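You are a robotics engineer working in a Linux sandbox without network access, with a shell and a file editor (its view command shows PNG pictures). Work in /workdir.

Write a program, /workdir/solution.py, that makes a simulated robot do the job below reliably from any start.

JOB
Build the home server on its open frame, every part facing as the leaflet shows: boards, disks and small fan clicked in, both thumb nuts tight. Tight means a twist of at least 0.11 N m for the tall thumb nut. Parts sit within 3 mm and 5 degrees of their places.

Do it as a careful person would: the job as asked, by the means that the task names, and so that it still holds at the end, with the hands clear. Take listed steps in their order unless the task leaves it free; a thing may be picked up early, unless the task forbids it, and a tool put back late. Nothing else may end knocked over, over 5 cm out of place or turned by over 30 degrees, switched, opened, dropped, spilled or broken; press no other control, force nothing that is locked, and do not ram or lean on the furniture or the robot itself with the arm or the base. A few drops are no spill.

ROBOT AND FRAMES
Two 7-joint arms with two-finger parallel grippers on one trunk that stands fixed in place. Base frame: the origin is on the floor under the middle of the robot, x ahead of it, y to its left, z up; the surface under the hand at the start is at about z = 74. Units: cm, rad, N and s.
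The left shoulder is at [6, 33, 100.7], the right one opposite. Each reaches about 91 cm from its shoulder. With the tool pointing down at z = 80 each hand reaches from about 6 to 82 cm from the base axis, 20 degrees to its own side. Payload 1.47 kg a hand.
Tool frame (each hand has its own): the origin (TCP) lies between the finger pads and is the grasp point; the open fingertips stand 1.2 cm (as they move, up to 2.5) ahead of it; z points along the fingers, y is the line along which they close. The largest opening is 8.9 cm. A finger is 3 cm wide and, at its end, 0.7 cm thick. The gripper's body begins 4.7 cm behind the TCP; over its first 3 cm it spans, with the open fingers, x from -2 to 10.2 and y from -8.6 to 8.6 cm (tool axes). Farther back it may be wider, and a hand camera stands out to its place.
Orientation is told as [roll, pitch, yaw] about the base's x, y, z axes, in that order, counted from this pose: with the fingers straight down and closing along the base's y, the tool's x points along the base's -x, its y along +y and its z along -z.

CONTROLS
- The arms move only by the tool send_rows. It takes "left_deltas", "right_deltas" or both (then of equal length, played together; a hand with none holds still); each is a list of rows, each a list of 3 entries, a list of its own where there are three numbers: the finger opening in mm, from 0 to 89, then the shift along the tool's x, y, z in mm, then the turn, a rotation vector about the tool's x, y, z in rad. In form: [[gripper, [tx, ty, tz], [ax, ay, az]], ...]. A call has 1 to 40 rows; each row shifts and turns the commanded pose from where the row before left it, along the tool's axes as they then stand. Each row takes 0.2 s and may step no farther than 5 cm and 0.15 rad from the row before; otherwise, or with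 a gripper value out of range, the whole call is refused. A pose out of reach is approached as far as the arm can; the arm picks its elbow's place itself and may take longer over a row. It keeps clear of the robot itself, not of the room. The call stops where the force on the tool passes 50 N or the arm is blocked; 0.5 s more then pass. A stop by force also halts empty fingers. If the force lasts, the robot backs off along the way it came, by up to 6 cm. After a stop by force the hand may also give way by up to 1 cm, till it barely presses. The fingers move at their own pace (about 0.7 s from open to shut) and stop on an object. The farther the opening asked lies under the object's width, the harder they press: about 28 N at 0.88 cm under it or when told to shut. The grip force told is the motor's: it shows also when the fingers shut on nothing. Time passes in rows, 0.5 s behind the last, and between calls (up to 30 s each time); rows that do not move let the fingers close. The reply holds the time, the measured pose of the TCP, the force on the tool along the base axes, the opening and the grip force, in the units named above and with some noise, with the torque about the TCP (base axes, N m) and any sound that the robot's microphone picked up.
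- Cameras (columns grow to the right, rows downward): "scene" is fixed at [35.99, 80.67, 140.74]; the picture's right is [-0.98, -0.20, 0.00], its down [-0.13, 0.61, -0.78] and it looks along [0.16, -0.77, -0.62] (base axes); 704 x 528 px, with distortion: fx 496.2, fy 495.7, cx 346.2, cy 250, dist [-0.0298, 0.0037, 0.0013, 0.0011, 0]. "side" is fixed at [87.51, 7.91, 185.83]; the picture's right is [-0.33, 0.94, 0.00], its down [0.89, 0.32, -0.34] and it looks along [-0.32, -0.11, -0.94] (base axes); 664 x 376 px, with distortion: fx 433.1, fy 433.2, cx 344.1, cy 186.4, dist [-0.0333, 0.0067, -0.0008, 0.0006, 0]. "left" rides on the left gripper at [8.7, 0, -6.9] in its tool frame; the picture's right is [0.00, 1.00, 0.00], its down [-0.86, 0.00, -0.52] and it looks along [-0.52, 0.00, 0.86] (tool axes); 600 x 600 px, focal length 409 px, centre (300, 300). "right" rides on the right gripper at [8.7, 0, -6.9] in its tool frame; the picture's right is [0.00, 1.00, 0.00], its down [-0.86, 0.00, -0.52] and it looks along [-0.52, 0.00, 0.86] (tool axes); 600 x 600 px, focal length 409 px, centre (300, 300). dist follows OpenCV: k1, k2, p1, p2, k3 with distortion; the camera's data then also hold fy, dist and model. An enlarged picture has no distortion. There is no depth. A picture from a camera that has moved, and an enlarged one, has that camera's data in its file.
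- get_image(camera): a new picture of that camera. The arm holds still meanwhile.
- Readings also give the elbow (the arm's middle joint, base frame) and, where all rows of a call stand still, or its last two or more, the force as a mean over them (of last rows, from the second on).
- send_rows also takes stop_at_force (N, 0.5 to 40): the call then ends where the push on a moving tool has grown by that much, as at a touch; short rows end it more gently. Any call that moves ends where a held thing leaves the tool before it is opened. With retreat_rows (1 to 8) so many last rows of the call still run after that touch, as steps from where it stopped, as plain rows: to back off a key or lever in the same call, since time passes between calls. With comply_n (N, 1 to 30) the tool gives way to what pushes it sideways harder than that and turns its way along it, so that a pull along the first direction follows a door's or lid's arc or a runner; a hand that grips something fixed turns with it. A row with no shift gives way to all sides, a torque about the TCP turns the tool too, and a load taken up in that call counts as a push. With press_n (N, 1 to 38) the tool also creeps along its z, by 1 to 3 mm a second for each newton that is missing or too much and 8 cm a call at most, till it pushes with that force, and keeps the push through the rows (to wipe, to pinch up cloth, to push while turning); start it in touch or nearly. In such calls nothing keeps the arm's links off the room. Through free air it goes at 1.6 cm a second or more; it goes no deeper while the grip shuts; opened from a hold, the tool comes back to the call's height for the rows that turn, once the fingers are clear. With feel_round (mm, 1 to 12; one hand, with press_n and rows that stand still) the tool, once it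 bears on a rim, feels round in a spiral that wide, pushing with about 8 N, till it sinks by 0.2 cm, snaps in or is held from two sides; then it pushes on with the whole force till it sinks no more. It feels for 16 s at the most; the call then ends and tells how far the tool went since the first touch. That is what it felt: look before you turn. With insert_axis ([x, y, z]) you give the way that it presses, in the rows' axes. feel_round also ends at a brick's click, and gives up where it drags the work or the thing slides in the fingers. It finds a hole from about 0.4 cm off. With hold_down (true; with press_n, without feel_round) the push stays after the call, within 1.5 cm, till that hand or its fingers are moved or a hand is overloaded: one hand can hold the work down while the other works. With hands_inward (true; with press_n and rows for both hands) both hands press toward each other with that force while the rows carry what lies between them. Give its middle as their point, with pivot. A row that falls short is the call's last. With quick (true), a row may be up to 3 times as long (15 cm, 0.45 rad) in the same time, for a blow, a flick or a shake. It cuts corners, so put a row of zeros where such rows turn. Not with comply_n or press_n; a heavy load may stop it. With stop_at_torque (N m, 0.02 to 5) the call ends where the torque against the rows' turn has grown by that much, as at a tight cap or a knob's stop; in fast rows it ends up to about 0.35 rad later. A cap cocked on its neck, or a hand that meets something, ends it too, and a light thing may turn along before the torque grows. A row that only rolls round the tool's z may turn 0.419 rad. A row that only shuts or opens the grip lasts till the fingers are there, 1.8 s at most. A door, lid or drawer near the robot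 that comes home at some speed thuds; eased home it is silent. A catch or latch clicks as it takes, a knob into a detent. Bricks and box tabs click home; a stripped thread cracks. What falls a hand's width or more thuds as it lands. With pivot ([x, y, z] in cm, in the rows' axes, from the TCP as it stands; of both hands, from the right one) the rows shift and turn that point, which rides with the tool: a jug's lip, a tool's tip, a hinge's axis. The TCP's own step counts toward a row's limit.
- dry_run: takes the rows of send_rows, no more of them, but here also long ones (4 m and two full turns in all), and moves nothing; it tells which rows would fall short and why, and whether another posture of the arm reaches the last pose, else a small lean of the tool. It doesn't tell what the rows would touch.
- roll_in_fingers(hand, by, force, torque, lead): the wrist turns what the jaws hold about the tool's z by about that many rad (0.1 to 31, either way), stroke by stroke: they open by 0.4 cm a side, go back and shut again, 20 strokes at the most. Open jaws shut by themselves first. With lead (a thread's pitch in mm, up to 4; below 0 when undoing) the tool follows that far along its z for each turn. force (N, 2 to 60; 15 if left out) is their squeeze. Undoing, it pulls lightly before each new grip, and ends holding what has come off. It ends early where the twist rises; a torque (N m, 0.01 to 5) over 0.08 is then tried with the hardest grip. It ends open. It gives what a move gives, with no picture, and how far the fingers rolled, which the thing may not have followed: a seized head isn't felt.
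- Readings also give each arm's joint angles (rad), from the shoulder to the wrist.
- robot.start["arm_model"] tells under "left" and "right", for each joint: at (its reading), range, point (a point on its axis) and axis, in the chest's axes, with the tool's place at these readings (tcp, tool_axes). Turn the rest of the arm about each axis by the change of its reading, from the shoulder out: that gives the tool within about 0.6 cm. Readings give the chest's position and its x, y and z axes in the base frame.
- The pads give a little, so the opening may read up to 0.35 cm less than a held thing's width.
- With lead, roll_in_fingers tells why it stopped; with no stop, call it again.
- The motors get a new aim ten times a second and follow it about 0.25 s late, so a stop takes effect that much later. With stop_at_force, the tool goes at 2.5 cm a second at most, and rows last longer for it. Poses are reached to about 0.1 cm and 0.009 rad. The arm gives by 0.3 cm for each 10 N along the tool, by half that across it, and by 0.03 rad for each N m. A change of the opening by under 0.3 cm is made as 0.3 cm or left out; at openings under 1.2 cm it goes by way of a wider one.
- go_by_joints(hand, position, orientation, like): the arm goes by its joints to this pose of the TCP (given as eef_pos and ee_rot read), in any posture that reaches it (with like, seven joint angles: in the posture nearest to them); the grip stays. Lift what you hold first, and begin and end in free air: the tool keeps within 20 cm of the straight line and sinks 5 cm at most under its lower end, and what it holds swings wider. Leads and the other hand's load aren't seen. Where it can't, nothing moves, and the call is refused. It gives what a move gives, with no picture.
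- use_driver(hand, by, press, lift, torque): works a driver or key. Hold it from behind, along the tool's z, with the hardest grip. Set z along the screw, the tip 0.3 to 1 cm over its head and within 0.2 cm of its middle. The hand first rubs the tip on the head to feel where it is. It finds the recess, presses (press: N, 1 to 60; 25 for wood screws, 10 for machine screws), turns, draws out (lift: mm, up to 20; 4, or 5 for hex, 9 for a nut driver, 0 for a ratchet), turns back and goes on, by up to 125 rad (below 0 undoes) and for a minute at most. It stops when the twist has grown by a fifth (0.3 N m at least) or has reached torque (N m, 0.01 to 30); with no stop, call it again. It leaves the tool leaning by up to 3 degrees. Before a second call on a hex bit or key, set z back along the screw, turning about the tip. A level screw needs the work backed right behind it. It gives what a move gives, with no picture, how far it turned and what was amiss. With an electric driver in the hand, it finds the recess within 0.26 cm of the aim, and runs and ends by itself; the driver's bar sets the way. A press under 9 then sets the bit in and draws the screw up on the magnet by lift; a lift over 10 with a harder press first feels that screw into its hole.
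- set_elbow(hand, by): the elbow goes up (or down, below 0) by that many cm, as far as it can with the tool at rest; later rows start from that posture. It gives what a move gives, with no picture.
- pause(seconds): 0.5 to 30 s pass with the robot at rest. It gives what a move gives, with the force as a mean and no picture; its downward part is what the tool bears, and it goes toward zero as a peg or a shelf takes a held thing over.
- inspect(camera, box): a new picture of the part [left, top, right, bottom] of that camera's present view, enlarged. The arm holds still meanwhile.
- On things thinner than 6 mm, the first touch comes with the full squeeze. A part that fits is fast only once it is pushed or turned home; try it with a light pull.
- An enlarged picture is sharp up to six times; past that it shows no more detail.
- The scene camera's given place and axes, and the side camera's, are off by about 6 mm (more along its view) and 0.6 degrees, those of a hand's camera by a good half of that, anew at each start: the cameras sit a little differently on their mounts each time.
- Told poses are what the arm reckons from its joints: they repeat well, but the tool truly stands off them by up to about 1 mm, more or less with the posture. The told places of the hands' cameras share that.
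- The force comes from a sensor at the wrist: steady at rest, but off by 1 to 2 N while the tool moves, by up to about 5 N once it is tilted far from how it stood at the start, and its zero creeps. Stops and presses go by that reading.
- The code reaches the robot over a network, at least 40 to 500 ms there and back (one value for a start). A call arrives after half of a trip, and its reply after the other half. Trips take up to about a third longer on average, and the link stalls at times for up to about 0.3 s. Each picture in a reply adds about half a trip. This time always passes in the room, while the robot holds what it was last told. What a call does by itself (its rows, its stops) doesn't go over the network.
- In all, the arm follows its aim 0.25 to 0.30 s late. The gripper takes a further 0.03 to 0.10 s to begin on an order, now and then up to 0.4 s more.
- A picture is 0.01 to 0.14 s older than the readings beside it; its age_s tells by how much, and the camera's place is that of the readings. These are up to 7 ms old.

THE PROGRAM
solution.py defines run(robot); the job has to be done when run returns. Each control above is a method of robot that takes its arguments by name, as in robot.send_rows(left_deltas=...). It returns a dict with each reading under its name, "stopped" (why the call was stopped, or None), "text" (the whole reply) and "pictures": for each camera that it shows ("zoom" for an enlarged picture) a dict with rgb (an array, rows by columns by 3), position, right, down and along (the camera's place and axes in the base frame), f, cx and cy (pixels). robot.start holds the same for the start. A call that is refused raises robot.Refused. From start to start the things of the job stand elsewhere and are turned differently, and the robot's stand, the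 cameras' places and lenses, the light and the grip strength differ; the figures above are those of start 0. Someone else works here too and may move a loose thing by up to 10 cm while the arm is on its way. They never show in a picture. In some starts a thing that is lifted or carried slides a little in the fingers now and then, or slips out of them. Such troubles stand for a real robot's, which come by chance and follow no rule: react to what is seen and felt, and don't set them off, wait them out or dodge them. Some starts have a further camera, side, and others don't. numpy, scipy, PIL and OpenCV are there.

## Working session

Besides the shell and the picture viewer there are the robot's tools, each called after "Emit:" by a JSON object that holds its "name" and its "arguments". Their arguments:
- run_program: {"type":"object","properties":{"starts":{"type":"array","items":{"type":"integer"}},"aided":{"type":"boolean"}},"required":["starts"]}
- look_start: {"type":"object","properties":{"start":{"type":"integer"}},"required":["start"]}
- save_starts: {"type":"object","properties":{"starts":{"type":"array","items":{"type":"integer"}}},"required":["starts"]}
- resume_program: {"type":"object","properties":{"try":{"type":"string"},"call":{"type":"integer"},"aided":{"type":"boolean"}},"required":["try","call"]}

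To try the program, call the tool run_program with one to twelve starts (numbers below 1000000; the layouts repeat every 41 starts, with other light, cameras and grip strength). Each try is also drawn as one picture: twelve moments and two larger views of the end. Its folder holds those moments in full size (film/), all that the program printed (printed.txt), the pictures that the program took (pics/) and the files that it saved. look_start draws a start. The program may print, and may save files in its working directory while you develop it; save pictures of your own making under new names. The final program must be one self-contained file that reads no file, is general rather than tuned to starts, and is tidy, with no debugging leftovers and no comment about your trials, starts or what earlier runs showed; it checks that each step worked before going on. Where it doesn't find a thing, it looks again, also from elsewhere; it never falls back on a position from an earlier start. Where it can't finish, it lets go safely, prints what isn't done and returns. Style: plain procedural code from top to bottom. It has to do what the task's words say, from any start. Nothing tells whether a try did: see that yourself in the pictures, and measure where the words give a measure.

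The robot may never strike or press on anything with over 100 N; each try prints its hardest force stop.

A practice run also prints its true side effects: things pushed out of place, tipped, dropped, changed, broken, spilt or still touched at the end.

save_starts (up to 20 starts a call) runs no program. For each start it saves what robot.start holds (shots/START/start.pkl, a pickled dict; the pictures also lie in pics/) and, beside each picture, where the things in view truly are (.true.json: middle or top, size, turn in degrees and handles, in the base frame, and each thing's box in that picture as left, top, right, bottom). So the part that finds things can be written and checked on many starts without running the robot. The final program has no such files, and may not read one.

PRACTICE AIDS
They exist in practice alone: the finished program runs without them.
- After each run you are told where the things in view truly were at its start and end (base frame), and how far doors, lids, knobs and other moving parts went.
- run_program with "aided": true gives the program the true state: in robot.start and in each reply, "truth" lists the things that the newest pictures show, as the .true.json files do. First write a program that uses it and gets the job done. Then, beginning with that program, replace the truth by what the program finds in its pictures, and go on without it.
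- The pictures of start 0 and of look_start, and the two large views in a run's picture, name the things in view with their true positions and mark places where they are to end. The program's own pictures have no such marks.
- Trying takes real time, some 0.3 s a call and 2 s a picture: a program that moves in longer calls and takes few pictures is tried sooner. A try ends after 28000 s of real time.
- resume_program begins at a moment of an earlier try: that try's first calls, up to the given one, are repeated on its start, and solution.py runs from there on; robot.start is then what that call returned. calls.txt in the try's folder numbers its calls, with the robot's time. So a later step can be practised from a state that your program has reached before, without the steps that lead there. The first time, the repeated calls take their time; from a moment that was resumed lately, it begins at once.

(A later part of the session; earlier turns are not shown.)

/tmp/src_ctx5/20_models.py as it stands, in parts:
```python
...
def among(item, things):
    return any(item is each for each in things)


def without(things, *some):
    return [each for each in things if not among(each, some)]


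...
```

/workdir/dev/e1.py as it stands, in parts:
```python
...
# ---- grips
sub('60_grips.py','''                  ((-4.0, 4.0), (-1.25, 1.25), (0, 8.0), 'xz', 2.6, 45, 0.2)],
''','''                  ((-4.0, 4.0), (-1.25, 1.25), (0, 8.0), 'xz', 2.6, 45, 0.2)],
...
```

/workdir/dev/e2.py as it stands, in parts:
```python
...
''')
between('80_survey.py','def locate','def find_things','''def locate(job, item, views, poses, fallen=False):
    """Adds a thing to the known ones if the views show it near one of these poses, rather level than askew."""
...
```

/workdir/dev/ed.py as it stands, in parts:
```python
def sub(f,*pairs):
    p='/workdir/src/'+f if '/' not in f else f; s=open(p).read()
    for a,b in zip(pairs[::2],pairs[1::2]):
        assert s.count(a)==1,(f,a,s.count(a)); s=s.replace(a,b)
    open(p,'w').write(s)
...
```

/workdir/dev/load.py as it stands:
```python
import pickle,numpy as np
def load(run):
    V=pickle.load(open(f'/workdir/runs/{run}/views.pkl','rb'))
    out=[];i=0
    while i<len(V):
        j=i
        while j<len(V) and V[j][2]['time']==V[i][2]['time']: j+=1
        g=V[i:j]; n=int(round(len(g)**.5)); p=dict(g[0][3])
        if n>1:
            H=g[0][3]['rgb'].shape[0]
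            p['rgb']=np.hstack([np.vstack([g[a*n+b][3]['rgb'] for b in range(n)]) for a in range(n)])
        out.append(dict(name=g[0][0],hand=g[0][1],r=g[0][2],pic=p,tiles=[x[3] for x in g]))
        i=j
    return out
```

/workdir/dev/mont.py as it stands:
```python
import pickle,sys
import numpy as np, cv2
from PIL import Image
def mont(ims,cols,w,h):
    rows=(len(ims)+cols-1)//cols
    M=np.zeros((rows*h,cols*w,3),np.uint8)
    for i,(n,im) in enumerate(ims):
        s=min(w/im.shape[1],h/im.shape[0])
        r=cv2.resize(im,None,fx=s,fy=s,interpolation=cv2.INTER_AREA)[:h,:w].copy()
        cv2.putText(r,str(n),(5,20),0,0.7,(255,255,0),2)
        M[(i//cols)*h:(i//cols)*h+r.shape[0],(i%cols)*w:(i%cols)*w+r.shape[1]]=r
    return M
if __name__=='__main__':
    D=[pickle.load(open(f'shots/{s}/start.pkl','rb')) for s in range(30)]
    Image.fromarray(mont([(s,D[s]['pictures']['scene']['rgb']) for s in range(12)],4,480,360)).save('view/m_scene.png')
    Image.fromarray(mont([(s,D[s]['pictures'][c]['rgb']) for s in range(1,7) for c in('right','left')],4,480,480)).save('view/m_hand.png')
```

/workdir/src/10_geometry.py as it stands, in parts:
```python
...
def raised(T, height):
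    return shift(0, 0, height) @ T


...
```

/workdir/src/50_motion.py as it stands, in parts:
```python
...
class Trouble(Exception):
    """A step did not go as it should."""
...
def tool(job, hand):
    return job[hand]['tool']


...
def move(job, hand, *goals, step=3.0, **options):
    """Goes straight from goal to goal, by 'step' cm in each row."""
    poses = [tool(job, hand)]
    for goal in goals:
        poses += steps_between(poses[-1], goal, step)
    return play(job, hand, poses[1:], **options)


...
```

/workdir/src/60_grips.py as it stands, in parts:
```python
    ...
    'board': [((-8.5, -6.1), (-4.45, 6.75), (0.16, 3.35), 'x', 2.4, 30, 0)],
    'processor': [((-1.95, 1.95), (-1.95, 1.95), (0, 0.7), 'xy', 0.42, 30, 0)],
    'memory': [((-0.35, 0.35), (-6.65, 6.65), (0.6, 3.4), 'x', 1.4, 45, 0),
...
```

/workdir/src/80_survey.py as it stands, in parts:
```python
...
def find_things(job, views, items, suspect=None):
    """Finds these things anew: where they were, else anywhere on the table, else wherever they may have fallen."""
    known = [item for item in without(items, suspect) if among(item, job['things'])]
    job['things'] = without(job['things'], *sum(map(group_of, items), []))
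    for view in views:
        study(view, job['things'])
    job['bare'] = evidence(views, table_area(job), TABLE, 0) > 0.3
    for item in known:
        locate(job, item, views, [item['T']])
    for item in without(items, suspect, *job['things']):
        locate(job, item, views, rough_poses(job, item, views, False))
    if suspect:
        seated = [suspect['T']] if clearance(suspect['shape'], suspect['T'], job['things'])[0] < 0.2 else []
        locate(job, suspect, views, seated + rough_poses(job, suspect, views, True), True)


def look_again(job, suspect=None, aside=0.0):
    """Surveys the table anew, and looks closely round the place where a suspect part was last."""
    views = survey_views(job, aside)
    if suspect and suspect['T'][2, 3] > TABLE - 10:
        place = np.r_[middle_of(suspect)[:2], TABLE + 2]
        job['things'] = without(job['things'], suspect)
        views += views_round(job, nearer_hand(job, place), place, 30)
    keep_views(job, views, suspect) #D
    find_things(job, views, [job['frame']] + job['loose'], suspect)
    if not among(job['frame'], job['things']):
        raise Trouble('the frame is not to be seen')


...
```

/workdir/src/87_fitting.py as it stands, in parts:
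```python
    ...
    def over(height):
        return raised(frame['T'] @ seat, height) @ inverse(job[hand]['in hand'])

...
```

```bash
cd /workdir; cat src/87_fitting.py src/90_run.py; cat dev/x2.py; cat dev/build.py; ls dev runs
```

```text
# ---------------------------------------------------------------- fitting a part in

NUT_TORQUE = 0.16
UPRIGHT_REACH = 70.0
HARDEST_PUSH, SAG = 42.0, 0.42


def look_at_server(job, view, seat):
    frame = job['frame']
    before = frame['T']
    share = fit(frame, [view], job['things'], [0.3, 0.3, 1e-4, 1e-5, 1e-5, 0.02], before @ seat, (0.6, 0.3, 0.15, 0.1))
    note('server', round(share, 2), frame['seen'], told_change(before @ seat, frame['T'] @ seat)) #D
    if share < SEEN:
        put_at(frame, before)
        if frame['seen'] >= 30:
            raise Trouble('the frame is not where it was')


def side_view(job, hand):
    """The parked hand's picture of what this hand holds, set right by the server that shows in it."""
    frame = job['frame']
    view, twin = picture(job, other_hand(hand), corners_of(job[hand]['held']), 7.0), copy_at(frame, frame['T'])
    share = fit(twin, [view], without(job['things'], *group_of(frame)), [0.3] * 3 + [1e-5] * 3, reaches=(0.6, 0.3, 0.15, 0.1))
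    note('side', round(share, 2), twin['seen'], told_change(frame['T'], twin['T'])) #D
    if share > SEEN:
        view['T'] = frame['T'] @ inverse(twin['T']) @ view['T']
    return view


def look_at_seat(job, hand, seat):
    """Finds the server and the held part in the same picture."""
    item = job[hand]['held']
    view = picture(job, hand, np.vstack([corners_of(item), apply(job['frame']['T'] @ seat, corners(item['shape']))]), 4.0)
    look_at_server(job, view, seat)
    side = side_view(job, hand)
    look_in_hand(job, hand, view, side)
    STATE['calls'] -= 1; snap(job, 'seat ' + item['kind'], view, [item] + group_of(job['frame'])); STATE['calls'] += 1 #D
    snap(job, 'side ' + item['kind'], side, [item] + group_of(job['frame'])) #D


def press(job, hand, force, **options):
    """Pushes straight down with this force."""
    here = tool(job, hand)
    return play(job, hand, [here] * 4, press_n=force, insert_axis=list(-here[2, :3]), **options)


def lower_in(job, hand, step, seat):
    """Lines the held part up over its seat and lowers it into it, feeling for the way in if it meets a rim."""
    item, frame, slide = job[hand]['held'], job['frame'], step['slide']

    def over(height):
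        return raised(frame['T'] @ seat, height) @ inverse(job[hand]['in hand'])

    def height():
        return (middle_of(item) - apply(frame['T'] @ seat, item['shape']['middle']))[2]

    def told(name): note(name, told_change(np.eye(4), inverse(frame['T'] @ seat) @ item['T']), force_on(job, hand), job['clicks']) #D
    bring(job, hand, raised(frame['T'] @ seat, slide + 3.0))
    for _ in range(3):
        look_at_seat(job, hand, seat)
        move(job, hand, over(slide + 2.0), over(slide + 0.5), step=0.5, stop_at_force=6)
        look_at_seat(job, hand, seat)
        trim(job, hand, over(slide + 0.5))
        move(job, hand, over(-0.6), step=0.12, stop_at_force=5)
        told('touch') #D
        if height() > max(step['rim'], slide - 0.3) or item['kind'] == 'processor' and height() > step['rim']:
            press(job, hand, 8, feel_round=4)
            told('felt') #D
        for _ in range(0 if item['kind'] == 'nut' else 4):
            before = height()
            press(job, hand, 10, comply_n=2)
            told('pushed') #D
            if before - height() < 0.1 or job['clicks']:
                break
        if height() < step['rim'] + 0.08 or job['clicks']:
            return
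        move(job, hand, raised(tool(job, hand), slide + 1.0), over(slide + 3.0), step=0.6)
    raise Trouble('the %s does not go into its place' % item['kind'])


def pressing_pose(job, hand, item, point):
    """The tool pose in which the shut fingers bear on this point of a part."""
    poses, axes = [], item['T'][:3, :3]
    for way, lean in itertools.product([1, -1], np.radians([0, -15, 15, -30, 30, -45, 45])):
        for closing in way * axes.T[[1] if item['kind'] == 'board' else [0, 1]]:
            T = tool_at_tip(apply(item['T'], point), closing, -axes[:, 2], lean, 0)
            edge = np.sign(lean) * FINGER_HALF * np.cos(lean) * (1 - abs(lean) / 0.78) * np.cross(closing, -axes[:, 2])
            poses.append(shift(*edge) @ T)
    poses = np.array(poses)
    costs = pose_costs(job, hand, raised(poses, 0.1), np.zeros(len(poses)), job['things'])
    costs += [0.3 * difference(T, tool(job, hand))[1] for T in poses]
    if not np.isfinite(costs.min()):
        raise Trouble('the %s cannot be pressed' % item['kind'])
    return poses[costs.argmin()]


def bear_down(job, hand):
    """Pushes down, harder step by step, till a click is heard. Under load the arm sags away from its shoulder,
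    so it aims as much toward it, and each step takes out the drift and the side force that are left."""
    start, zero, sent = tool(job, hand)[:3, 3], force_on(job, hand), np.zeros(3)
    way = SAG * unit((job[hand]['model']['points'][0] - start) * [1, 1, 0]) - UP
    for _ in range(16):
        here, felt = tool(job, hand), force_on(job, hand) - zero
        if job['clicks'] or felt[2] > HARDEST_PUSH or start[2] - here[2, 3] > 0.7:
            break
        aside = (0.7 * (start - here[:3, 3]) + 0.02 * felt) * [1, 1, 0]
        step = way * np.clip(0.025 * (HARDEST_PUSH + 4 - felt[2]), 0.15, 0.45) + aside
        if play(job, hand, [pose(step / 2) @ here] + [pose(step) @ here] * 3)['stopped']:
            return
        sent += step
        note('pressed', tool(job, hand)[:3, 3] - start, force_on(job, hand), job['clicks']) #D
    move(job, hand, pose(-sent) @ tool(job, hand), step=0.6)


def click_in(job, hand, item, point):
    """Presses a part with the shut fingers till it is heard to click."""
    goal = pressing_pose(job, hand, item, point)
    set_fingers(job, hand, 0)
    go(job, hand, raised(goal, 2.5))
    move(job, hand, raised(goal, 0.9), step=0.5, stop_at_force=5)
    trim(job, hand, raised(goal, 0.9))
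    move(job, hand, raised(goal, -0.5), step=0.15, stop_at_force=4)
    note('tip', told_change(goal, tool(job, hand)), force_on(job, hand), goal[:3, 2]) #D
    if not -0.4 < (tool(job, hand) - goal)[2, 3] < 0.55:
        raise Trouble('the %s does not sit as it should' % item['kind'])
    bear_down(job, hand)
    withdraw(job, hand)
    if not job['clicks']:
        raise Trouble('the %s did not click' % item['kind'])


def screw_down(job, hand):
    """Turns the held nut till it is tight."""
    job[hand]['held'] = None
    for _ in range(3):
        reply = take_in(job, job['robot'].roll_in_fingers(hand=hand, by=25, force=20, torque=NUT_TORQUE, lead=1.0))
        job[hand]['asked'] = opening_of(job, hand)
        note('rolled', reply.get('fingers rolled'), reply['stopped']) #D
        if reply['stopped']:
            break
    if 'torque' not in str(reply['stopped']):
        raise Trouble('the nut did not come tight')


def check_seat(job, hand, item, step):
    """Looks whether a part that was let go sits in its seat."""
    view = picture(job, hand, corners_of(item), 4.0)
    look_at_server(job, view, step['seat'])
    item['T'] = nearest_goal(job, item, step)
    before = item['T'] #D
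    share = fit(item, [view], job['things'], [0.05, 0.05, 0.2, 0.02, 0.02, 0.02], reaches=(0.4, 0.2, 0.1))
    note('SEATED', item['kind'], round(share, 2), item['seen'], told_change(before, item['T'])) #D
    snap(job, 'in ' + item['kind'], view, [item]) #D
    if item['seen'] >= 12 and (share < SEEN or not is_seated(job, item, step)):
        raise Trouble('the %s does not sit as it should' % item['kind'])


def pull_frame(job, point):
    """Slides the frame a little toward the nearer arm, if that cannot reach straight down at this point."""
    frame, toward = job['frame'], (job[nearer_hand(job, point)]['model']['points'][0] - point) * [1, 1, 0]
    if np.linalg.norm(toward) < UPRIGHT_REACH:
        return
    pull = unit(toward) * min(np.linalg.norm(toward) - UPRIGHT_REACH + 1.0, 4.3)
    legs = cheapest(*[(cost + abs(np.cross(frame['T'][:3, :3] @ grip['T'][:3, 3], unit(pull))[2]), [(hand, grip)])
                      for hand, takes in ways_to_take(job, frame).items() for grip, cost in zip(*takes)])[1]
    for hand, grip in legs:
        note('PULL', hand, pull, grip['T'][:3, 3], grip['T'][:3, 2], grip['width']) #D
        grasp(job, hand, frame, grip)
        job[hand]['held'] = None
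        move(job, hand, pose(pull) @ tool(job, hand), step=0.2, stop_at_force=25)
        note('pulled', force_on(job, hand)) #D
        put_at(frame, pose(pull) @ frame['T'])
        open_up(job, hand)
        withdraw(job, hand)
        look_again(job)


# ---------------------------------------------------------------- the job

ATTEMPTS = 6


def fetch(job, item, step):
    """Gets a part into a hand that can fit it in. Returns that hand and the part's pose on the frame."""
    for leg in range(5):
        level_nut(item)
        goals = goals_of(job, step)
        (hand, grip, T), *further = plan(job, item, goals, REGRIP * (1 + leg))
        pick_up(job, hand, item, grip)
        for taker, grip, goal in further:
            hand_over(job, hand, T, grip)
            hand, T = taker, goal
        if among(T, goals):
            return hand, inverse(job['frame']['T']) @ T
        put_down(job, hand, T)
    raise Trouble('the %s cannot be brought to its place' % item['kind'])


def fit_nut(job, item, step):
    """A nut that stands on its stud already is not lifted off again."""
    pull_frame(job, goals_of(job, step)[0][:3, 3])
    if is_seated(job, item, step, 0.7):
        hand, grip, _ = plan(job, item, goals_of(job, step), np.inf)[0]
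        grasp(job, hand, item, grip)
    else:
        hand, seat = fetch(job, item, step)
        lower_in(job, hand, step, seat)
    screw_down(job, hand)
    withdraw(job, hand)
    check_seat(job, hand, item, step)


def fit_part(job, item, step):
    hand, seat = fetch(job, item, step)
    lower_in(job, hand, step, seat)
    open_up(job, hand)
    withdraw(job, hand)
    item['T'] = job['frame']['T'] @ seat
    if not step['point']:
        check_seat(job, hand, item, step)
    elif not job['clicks']:
        click_in(job, hand, item, step['point'])


def mount(job, step):
    """Does one step of the leaflet. After a mishap it frees the hands, finds all things anew and begins again."""
    kind, job['clicks'] = step['kind'], 0
    for hand in HANDS:
        job[hand]['shunned'] = []
    item = max((each for each in job['loose'] if each['kind'] == kind), key=lambda each: among(each, job['things']))
    for attempt in range(ATTEMPTS):
        try:
            if attempt:
                free_hands(job)
                if step['point'] and job['clicks']:
                    break
                look_again(job, item, 0.4 * (attempt - 1) * (-1) ** attempt)
            if not among(item, job['things']):
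                raise Trouble('the %s is not to be seen' % kind)
            if kind == 'nut':
                fit_nut(job, item, step)
            elif step['point'] or not is_seated(job, item, step):
                fit_part(job, item, step)
            break
        except (Trouble, job['robot'].Refused) as trouble:
            print('Mishap: %s.' % trouble)
            note('TROUBLE', kind, trouble) #D
    else:
        raise Trouble('the %s could not be fitted' % kind)
    item['T'] = nearest_goal(job, item, step)
    job['frame']['mounted'].append(item)
    job['loose'], job['things'] = without(job['loose'], item), without(job['things'], item) + [item]


def run(robot):
    job, steps = begin(robot), leaflet_steps()
    try:
        take_stock(job)
        while steps:
            mount(job, steps[0])
            steps.pop(0)
    except (Trouble, robot.Refused) as trouble:
        print('Stopped, as %s.' % trouble)
    try:
        free_hands(job)
        for hand in HANDS:
            park(job, hand)
    except (Trouble, robot.Refused) as trouble:
        print('The hands are not clear, as %s.' % trouble)
    print('Not done: %s.' % ', '.join(step['kind'] for step in steps) if steps else 'The server is built.')
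def run(robot):
    job=resume(robot)
    try:
        if job is None:
            job=begin(Spy(robot)); job['steps']=leaflet_steps(); take_stock(job)
        while job['steps']:
            checkpoint(job); mount(job,job['steps'][0]); job['steps'].pop(0)
    except Trouble as e: print('Stopped',e); note('STOPPED',e)
    free_hands(job)
    for h in HANDS: park(job,h)
    print('left:',[s['kind'] for s in job['steps']])
#!/usr/bin/env python3
# usage: build.py [tail files | checkpoint.pkl ...]  -> /workdir/solution.py ; no arguments: the final program
import glob,sys,base64,zlib
s=''.join(open(f).read() for f in sorted(glob.glob('/workdir/src/*.py')))
if len(sys.argv)==1: s=''.join(l for l in s.splitlines(True) if not l.rstrip().endswith('#D'))
else: s+='\n\n'+open('/workdir/dev/spy.py').read()
for f in sys.argv[1:]:
    if f.endswith('.pkl'): s+='\nSAVED=%r\n'%base64.b64encode(zlib.compress(open(f,'rb').read()))
    elif f!='dev': s+='\n\n'+open(f).read()
open('/workdir/solution.py','w').write(s); compile(s,'solution.py','exec'); print(len(s.splitlines()),'lines')
dev:
aid.py
base.py
build.py
c1.py
e1.py
e2.py
e3.py
ed.py
f1.py
fake.py
lib.py
load.py
mm.py
mont.py
p1.py
p2.py
p3.py
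p4.py
p5.py
r1.py
refine.py
spy.py
t1.py
t10.py
t11.py
t2.py
t20.py
t3.py
t4.py
t5.py
t6.py
t7.py
t8.py
t9.py
tab.py
tri.py
w1.py
w2.py
w3.py
x1.py
x2.py

runs:
002_start1
004_start0
005_start0
006_start0
007_start0
008_start1
009_start1
009_start2
009_start20
010_start1
010_start2
010_start9
011_start0
011_start10
011_start13
011_start22
011_start24
011_start8
012_start1
012_start20
012_start26
013_start1
013_start26
013_start7
014_start0
014_start10
014_start13
014_start16
014_start2
014_start20
014_start26
014_start3
014_start4
014_start5
014_start7
014_start8
015_start5
016_start5
```

```bash
cd /workdir; grep -h "plan processor" runs/014_*/log.txt | cut -c1-200 | head -20; cat /tmp/p1.txt; cat dev/spy.py; cat dev/ed.py; cat dev/lib.py; cat dev/p1.py
```

```text
75 188 plan processor 1.6 ('right', array([ 0.,  0., -1.]), array([0.  , 0.  , 2.68]), 3.9, array([60.78,  2.04, 76.22]))
81 179 plan processor 1.4 ('left', array([ 0.,  0., -1.]), array([0.  , 0.  , 2.68]), 3.9, array([69.16, 12.91, 76.22]))
249 556 plan processor 4.6 ('right', array([ 0.,  0., -1.]), array([0.  , 0.  , 2.68]), 3.9, array([49.3, 14.1, 74. ]))
83 207 plan processor 1.5 ('left', array([ 0., -0., -1.]), array([0.  , 0.  , 2.68]), 3.9, array([69.67,  7.6 , 76.22]))
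127 279 plan processor 1.5 ('left', array([ 0.,  0., -1.]), array([0.  , 0.  , 2.68]), 3.9, array([69.71,  7.62, 76.22]))
83 179 plan processor 1.4 ('left', array([ 0.,  0., -1.]), array([0.  , 0.  , 2.68]), 3.9, array([68.03,  4.55, 76.22]))
80 196 plan processor 1.5 ('left', array([ 0.,  0., -1.]), array([0.  , 0.  , 2.68]), 3.9, array([66.51,  0.81, 76.22]))
149 292 plan processor 1.4 ('left', array([ 0.,  0., -1.]), array([0.  , 0.  , 2.68]), 3.9, array([61.33, -6.4 , 76.22]))
85 189 plan processor 1.5 ('left', array([ 0.,  0., -1.]), array([0.  , 0.  , 2.68]), 3.9, array([60.27, 13.17, 76.22]))
77 167 plan processor 3.2 ('left', array([ 0.,  0., -1.]), array([0.  , 0.  , 2.68]), 3.9, array([51.95, 15.33, 76.22]))
80 214 plan processor 1.5 ('left', array([ 0.,  0., -1.]), array([0.  , 0.  , 2.68]), 3.9, array([70.31, 19.68, 76.22]))
69 174 plan processor 1.4 ('right', array([ 0.,  0., -1.]), array([0.  , 0.  , 2.68]), 3.9, array([50.85,  9.67, 76.22]))
67 166 plan processor 1.4 ('right', array([ 0.,  0., -1.]), array([0.  , 0.  , 2.68]), 3.9, array([51.46, 10.85, 76.22]))
77 182 plan processor 3.7 ('left', array([ 0.,  0., -1.]), array([0.  , 0.  , 2.68]), 3.9, array([60.68, 11.75, 76.22]))
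 0 boa:L pro:L15/15 mem:R mem:R coo:L nut[58.9]:L15/15:L30/60:L nut[66.8]:L30/60:L sma:L15/15 car:R30/60:R45/45 dis:R dis:R pow:R15/15 lar:R15/15 lar:R15/15 21
 1 boa:L pro:L15/15 mem:R mem:R coo:L nut[51.3]:R30/60:L nut[59.5]:L30/60:L sma:L15/15 car:R30/60:L45/45 dis:R dis:R pow:R lar:L30/30 lar:R15/15 10
import pickle,base64,zlib,time
np.set_printoptions(precision=2,suppress=True,linewidth=250)
STATE=dict(calls=0,t=0,snaps=0)
def note(*a):
    with open('log.txt','a') as f: print('%d %.0f'%(STATE['calls'],STATE['t']),*a,file=f)
def told_pose(item):
    T=item['T']; return '%s yaw %.1f tilt %.1f'%(middle_of(item),np.degrees(np.arctan2(T[1,0],T[0,0])),np.degrees(np.arccos(np.clip(T[2,2],-1,1))))
def told_change(A,B):
    return '(%.2f %.2f %.2f | %.1f %.1f %.1f)'%(*(B[:3,3]-A[:3,3]),*np.degrees(rotation_vector(B@inverse(A))))
def snap(job,name,view,items):
    im=view['rgb'].copy()
    for it in items:
        L=outline(view,it,job['things'])
        if len(L['points'])<1: continue
        o,s=find_edges(view,L,0.1)
        ok=(s*(np.abs(o)<2*(0.6/L['scale']+0.008)[:,None]+0.02)).max(1)>0.12
        for p,k in zip(L['pixels'],ok): cv2.circle(im,(int((p[0]-.5)*16),int((p[1]-.5)*16)),18,(0,255,0) if k else (255,0,255),-1,cv2.LINE_AA,4)
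    cv2.imwrite('s%03d_%s.jpg'%(STATE['calls'],name.replace(' ','_')),im[...,::-1])
    keep=lambda t:dict(kind=t['kind'],T=t['T'])
    pickle.dump(dict(view=dict({k:view[k] for k in('T','f','centre','hand')},png=cv2.imencode('.png',view['rgb'])[1]),tools={h:(tool(job,h),opening_of(job,h)) for h in HANDS},items=[keep(t) for t in items],things=[keep(t) for t in job['things']]),open('v%03d.pkl'%STATE['calls'],'wb'))
def keep_views(job,views,suspect):
    keep=lambda t:dict(kind=t['kind'],T=t['T'])
    V=[dict({k:v[k] for k in('T','f','centre','hand')},png=cv2.imencode('.png',v['rgb'])[1],hands=v['hands']) for v in views]
    pickle.dump(dict(views=V,job={k:v for k,v in job.items() if k not in('robot','grips','now')},suspect=suspect),open('w%03d.pkl'%STATE['calls'],'wb'))
class Spy:
    def __init__(s,r): s.r=r; s.start=r.start; s.Refused=r.Refused
    def __getattr__(s,name):
        def call(**k):
            STATE['calls']+=1
            try: rep=getattr(s.r,name)(**k)
            except s.Refused as e: note('REFUSED',name,e); STATE['calls']-=1; raise
            STATE['t']=rep.get('time',STATE['t'])
            extra=[l for l in rep['text'].split('\n') if not l.startswith(('time','left_','right_','chest'))]
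            h=k.get('hand') or k.get('camera') or ('left' if 'left_deltas' in k else 'right')
            with open('calls.log','a') as f: print(STATE['calls'],STATE['t'],name,h,{a:(len(b) if a.endswith('deltas') else np.round(b,2).tolist() if not isinstance(b,str) else b) for a,b in k.items() if a not in('hand','camera','like')},*[rep.get(h+x) for x in('_eef_pos','_wrist_force','_moment','_gripper_width')],rep.get('stopped'),'|',' / '.join(extra),file=f)
            return rep
        return call
def checkpoint(job):
    pickle.dump(dict({k:v for k,v in job.items() if k not in('robot','grips')},now={k:v for k,v in job['now'].items() if k not in('pictures','truth')},STATE=STATE),open('c%03d.pkl'%STATE['calls'],'wb')); note('CHECKPOINT')
SAVED=None
def resume(robot):
    if SAVED is None: return None
    job=pickle.loads(zlib.decompress(base64.b64decode(SAVED))); STATE.update(job.pop('STATE'))
    job.update(robot=Spy(robot),grips={kind: grips_on(kind) for kind in GRIP_PLACES})
    for it in job['things']+job['loose']:
        if it['kind'] in SHAPES: it['shape']=SHAPES[it['kind']]
    return job
def sub(f,*pairs):
    p='/workdir/src/'+f if '/' not in f else f; s=open(p).read()
    for a,b in zip(pairs[::2],pairs[1::2]):
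        assert s.count(a)==1,(f,a,s.count(a)); s=s.replace(a,b)
    open(p,'w').write(s)
def between(f,a,b,new):
    p='/workdir/src/'+f; s=open(p).read(); i=s.index(a); j=s.index(b,i) if b else len(s)
    open(p,'w').write(s[:i]+new+s[j:])
import glob,sys,pickle,json,time
sys.path.insert(0,'/workdir/dev')
def note(*a): pass
def snap(*a,**k): pass
def keep_views(*a): pass
_s=open('/workdir/dev/spy.py').read(); exec(_s[_s.index('def told_pose'):_s.index('def snap')])
for _f in sorted(glob.glob('/workdir/src/*.py')): exec(compile(open(_f).read(),_f,'exec'))
from PIL import Image
from load import load
from mont import mont
from tab import truth
np.set_printoptions(precision=3,suppress=True,linewidth=200)
KIND={'open computer frame':'frame','motherboard':'board','processor':'processor','red memory stick':'memory','copper cooler':'cooler','tall thumb nut':'nut','small orange fan':'small fan','network card':'card','blue disk':'disk','power supply':'power supply','large case fan':'large fan','slotted parts holder':'holder'}
def mkview(p,r=None,hand=None):
    R=np.column_stack([p['right'],p['down'],p['along']]); R=Rotation.from_matrix(R).as_matrix()
    v=dict(T=pose(p['position'],R),f=p['f'],centre=np.array([p['cx'],p['cy']]),rgb=p['rgb'],log=np.log(p['rgb'].astype(np.float32)+8),hands=[])
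    if r is not None:
        Tt=pose(r[hand+'_eef_pos'],Rotation.from_euler('xyz',r[hand+'_ee_rot']).as_matrix()@np.diag([-1.,1,-1]))
        v['hands']=[thing('hand',Tt,hand_shape(r[hand+'_gripper_width'],0.35))]
    return v
def true_things(s):
    out=[]
    for t in truth(s):
        k=KIND.get(t['name'])
        if not k: continue
        R=turn(0,0,np.radians(t['yaw']))
        if k=='nut' or (k=='card' and t['tilt']>45): R=R@turn(np.pi/2,0,0)
        it=thing(k,R); it['T']=pose(np.array(t['centre'])-R[:3,:3]@it['shape']['middle'],R[:3,:3])
        if k=='frame': it['T'][2,3]=74
        it['truth']=t
        out.append(it)
    return out
def draw(view,items,others,reach=0.1,size=None):
    im=view['rgb'].copy()
    for it in items:
        L=outline(view,it,others)
        if len(L['points'])<1: continue
        o,s=find_edges(view,L,reach)
        ok=(s*(np.abs(o)<2*(0.6/L['scale']+0.008)[:,None]+0.02)).max(1)>0.12
        for p,k in zip(L['pixels'],ok):
            cv2.circle(im,(int((p[0]-.5)*16),int((p[1]-.5)*16)),int(14*max(1,im.shape[0]/700)),(0,255,0) if k else (255,0,255),-1,cv2.LINE_AA,4)
    return im
def save(name,ims,cols,w,h=None):
    Image.fromarray(mont(ims,cols,w,h or w)).save(f'/workdir/view/{name}.png')
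def undist(p):
    K=np.array([[p['f'],0,p['cx']-.5],[0,p.get('fy',p['f']),p['cy']-.5],[0,0,1]]); K2=K.copy(); K2[1,1]=p['f']
    q=dict(p); q['rgb']=cv2.undistort(p['rgb'],K,np.array(p.get('dist',[0]*5),float),None,K2); return q
def start_of(s): return pickle.load(open(f'/workdir/shots/{s}/start.pkl','rb'))
def survey_of(run):
    d=pickle.load(open(f'/workdir/runs/{run}/survey.pkl','rb'))
    for v in d['views']: v['log']=np.log(v['rgb'].astype(np.float32)+8)
    return d
def vload(run,n):
    d=pickle.load(open(f'/workdir/runs/{run}/v{n:03d}.pkl','rb')); v=dict(d['view']); v['rgb']=cv2.imdecode(v.pop('png'),1); v['log']=np.log(v['rgb'].astype(np.float32)+8)
    v['hands']=[thing('hand',T,hand_shape(w,0.3)) for T,w in d['tools'].values()]; v['tool'],v['opening']=d['tools'][v['hand']]
    things=[thing(t['kind'],t['T']) for t in d['things']]
    items=[next((w for w in things if w['kind']==t['kind'] and np.allclose(w['T'],t['T'])),None) or thing(t['kind'],t['T']) for t in d['items']]
    return v,items,things
from lib import *
from fake import Fake
def offline_job(s):
    job=begin(Fake(s)); W=true_things(s)
    fr=job['frame']=[w for w in W if w['kind']=='frame'][0]
    x0=min(middle_of(w)[0] for w in W)
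    set_bounds(job,max(x0-5,fr['T'][0,3]-26),-70,75); rows,cols=table_area(job)
    job['bare']=(rows[:,None]>job['table'][0])&(np.abs(cols)<55)[None]
    for w in W:
        if w['kind']=='board': w['T'][2,3]=max(w['T'][2,3],74)
        if w['kind']=='card' and w['T'][2,2]<.5: w['T'][2,3]=74.72
    job['things']=W; job['loose']=[w for w in W if w is not fr]; return job,fr
def route_of(job,item,step):
    out=''
    for leg in range(5):
        level_nut(item); goals=goals_of(job,step)
        try: legs=plan(job,item,goals,REGRIP*(1+leg))
        except Trouble: return out+':FAIL'
        out+=':'
        for hand,grip,T in legs:
            l1=np.degrees(np.arccos(-(item['T']@grip['T'])[2,2]*.99999)); l2=np.degrees(np.arccos(-(T@as_held(grip)['T'])[2,2]*.99999))
            out+=f"{hand[0].upper()}{'t' if grip.get('then') else ''}"+(f"{l1:.0f}/{l2:.0f}" if max(l1,l2)>3 else '')
            item['T']=T
        if among(T,goals): return out
    return out+':LONG'
if __name__=='__main__':
  for s in map(int,sys.argv[1:]):
    job,fr=offline_job(s); out=f'{s:2d}'; t0=time.time()
    for step in leaflet_steps():
        item=[w for w in job['loose'] if w['kind']==step['kind']][0]; job['loose']=without(job['loose'],item)
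        out+=' '+step['kind'][:3]
        if step['kind']=='nut':
            p=goals_of(job,step)[0][:3,3]; out+='[%.1f]'%np.linalg.norm((job[nearer_hand(job,p)]['model']['points'][0]-p)[:2])
        out+=route_of(job,item,step); item['T']=goals_of(job,step)[0]
    print(out,round(time.time()-t0),flush=True)
```

```bash
cd /workdir; pkill -f p1.py; grep -n "'processor'" /tmp/src_ctx5/60_grips.py; cat > /tmp/e.py <<'EOF'
import sys; sys.path.insert(0,'/workdir/dev')
from ed import *
sub('60_grips.py',"""'processor': [((-1.95, 1.95), (-1.95, 1.95), (0, 0.7), 'xy', 0.42, 30, 0)],""",
"""'processor': [((-1.95, 1.95), (-1.95, 1.95), (0, 0.7), 'xy', 0.42, 0, 0),
                  ((-1.95, 1.95), (-1.95, 1.95), (0, 0.7), 'xy', 0.42, 30, 4)],""")
sub('80_survey.py',"""    if suspect:
        seated =""","""    job['things'] += sum(map(group_of, without(known, *job['things'])), [])
    if suspect:
        seated =""",
'''"""Finds these things anew: where they were, else anywhere on the table, else wherever they may have fallen."""''',
'''"""Finds these things anew: where they were, else anywhere on the table, else wherever they may have fallen.
    Those that were known and do not show this time are still kept clear of."""''',
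"""    find_things(job, views, [job['frame']] + job['loose'], suspect)
    if not among(job['frame'], job['things']):
        raise Trouble('the frame is not to be seen')
""","""    find_things(job, views, [job['frame']] + job['loose'], suspect)
""")
sub('87_fitting.py',"""        move(job, hand, raised(tool(job, hand), slide + 1.0), over(slide + 3.0), step=0.6)
""","""        move(job, hand, raised(tool(job, hand), slide + 1.0), over(slide + 3.0), step=0.5, stop_at_force=20)
""")
sub('90_run.py',"ATTEMPTS = 6","ATTEMPTS = 8")
EOF
python3 /tmp/e.py; cd dev; timeout 300 python3 p1.py 0; cd ..; python3 dev/build.py dev/x2.py; cat dev/f1.py | head -30
```

```text
9:    'processor': [((-1.95, 1.95), (-1.95, 1.95), (0, 0.7), 'xy', 0.42, 0, 0)],
 0 boa:L pro:L mem:R mem:R coo:L nut[58.9]:L15/15:L30/60:L nut[66.8]:L30/60:L sma:L15/15 car:R30/60:R45/45 dis:R dis:R pow:R15/15 lar:R15/15 lar:R15/15 14
1964 lines
# runs the built dev program on the stand-in, with perception stubbed.  usage: f1.py start[:kind:REST]
import os; os.makedirs('/tmp/f%d'%os.getpid(),exist_ok=True); os.chdir('/tmp/f%d'%os.getpid())
import sys; sys.path.insert(0,'/workdir/dev')
from p1 import offline_job,Fake,np
G={}; exec(compile(open('/workdir/solution.py').read(),'solution.py','exec'),G)
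for a in sys.argv[1:]:
    n,*lying=a.split(':'); n=int(n)
    oj,fr=offline_job(n)
    if lying:
        it=[w for w in oj['loose'] if w['kind']==lying[0]][0]; it['T']=G['shift'](62,45,0)@G['resting'](lying[0],G[lying[1]])
    class F(Fake):
        def send_rows(s,**k):
            job=G['JOB']
            if k.get('stop_at_force') in(5,4) and len(k.get('left_deltas',k.get('right_deltas')))>7:
                for h in('left','right'):
                    if h+'_deltas' in k and abs(np.linalg.norm(k[h+'_deltas'][0][1])-1.3)<.25: k[h+'_deltas']=k[h+'_deltas'][:-4]
            r=Fake.send_rows(s,**k)
            for h in('left','right'):
                if job[h]['held']: s.r[h+'_gripper_width']=r[h+'_gripper_width']=job[h]['width']
                elif G.get('W') and G['W'][0]==h: s.r[h+'_gripper_width']=r[h+'_gripper_width']=max(r[h+'_gripper_width'],G['W'][1])
            if k.get('press_n',0)>20: r['text']='heard: snap'
            return r
    def stock(job): job.update({k:oj[k] for k in('things','bare','table','bounds','loose','frame')}); G['JOB']=job
    def fit(item,*a,**k): item['seen']=99; return 1.0
    th=G.setdefault('th',G['take_hold'])
    def hold(job,hand,item,grip,*ap):
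        G['W']=(hand,G['as_held'](grip)['width']); th(job,hand,item,grip,*ap); G['W']=None
    G.update(take_stock=stock,fit=fit,take_hold=hold,snap=lambda *a:0,find_things=lambda *a:0,keep_views=lambda *a:0)
    G['run'](F(n)); os.system('grep -E "TROUBLE|PULL" log.txt; tail -1 log.txt; rm log.txt')
```

```bash
cd /workdir; time timeout 560 python3 dev/f1.py 0 4 2>&1 | tail -20
```

```text
Mishap: the board did not click.
Mishap: the board is not to be seen.
Mishap: the board is not to be seen.
Mishap: the board is not to be seen.
Mishap: the board is not to be seen.
Mishap: the board is not to be seen.
Mishap: the board is not to be seen.
Mishap: the board is not to be seen.
Stopped the board could not be fitted
left: ['board', 'processor', 'memory', 'memory', 'cooler', 'nut', 'nut', 'small fan', 'card', 'disk', 'disk', 'power supply', 'large fan', 'large fan']
Mishap: the board did not click.
Mishap: the board is not to be seen.
Mishap: the board is not to be seen.
Mishap: the board is not to be seen.
Mishap: the board is not to be seen.
Mishap: the board is not to be seen.
Mishap: the board is not to be seen.
Mishap: the board is not to be seen.
Stopped the board could not be fitted
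left: ['board', 'processor', 'memory', 'memory', 'cooler', 'nut', 'nut', 'small fan', 'card', 'disk', 'disk', 'power supply', 'large fan', 'large fan']
real	0m17.977s
user	0m17.804s
sys	0m0.365s
```

```bash
cd /workdir; sed -i "s/if k.get('press_n',0)>20: r\['text'\]='heard: snap'/if len(k)==1 and len(list(k.values())[0])==4 and list(k.values())[0][0][0]==0: r['text']='heard: snap'/" dev/f1.py; time timeout 560 python3 dev/f1.py 0 4 2>&1 | tail -20
```

```text
420 530 SEATED large fan 1.0 99 (0.00 0.00 0.00 | 0.0 0.0 -0.0)
834 533 SEATED large fan 1.0 99 (0.00 0.00 0.00 | 0.0 0.0 -0.0)
left: []
left: []
real	0m59.284s
user	0m58.741s
sys	0m0.728s
```

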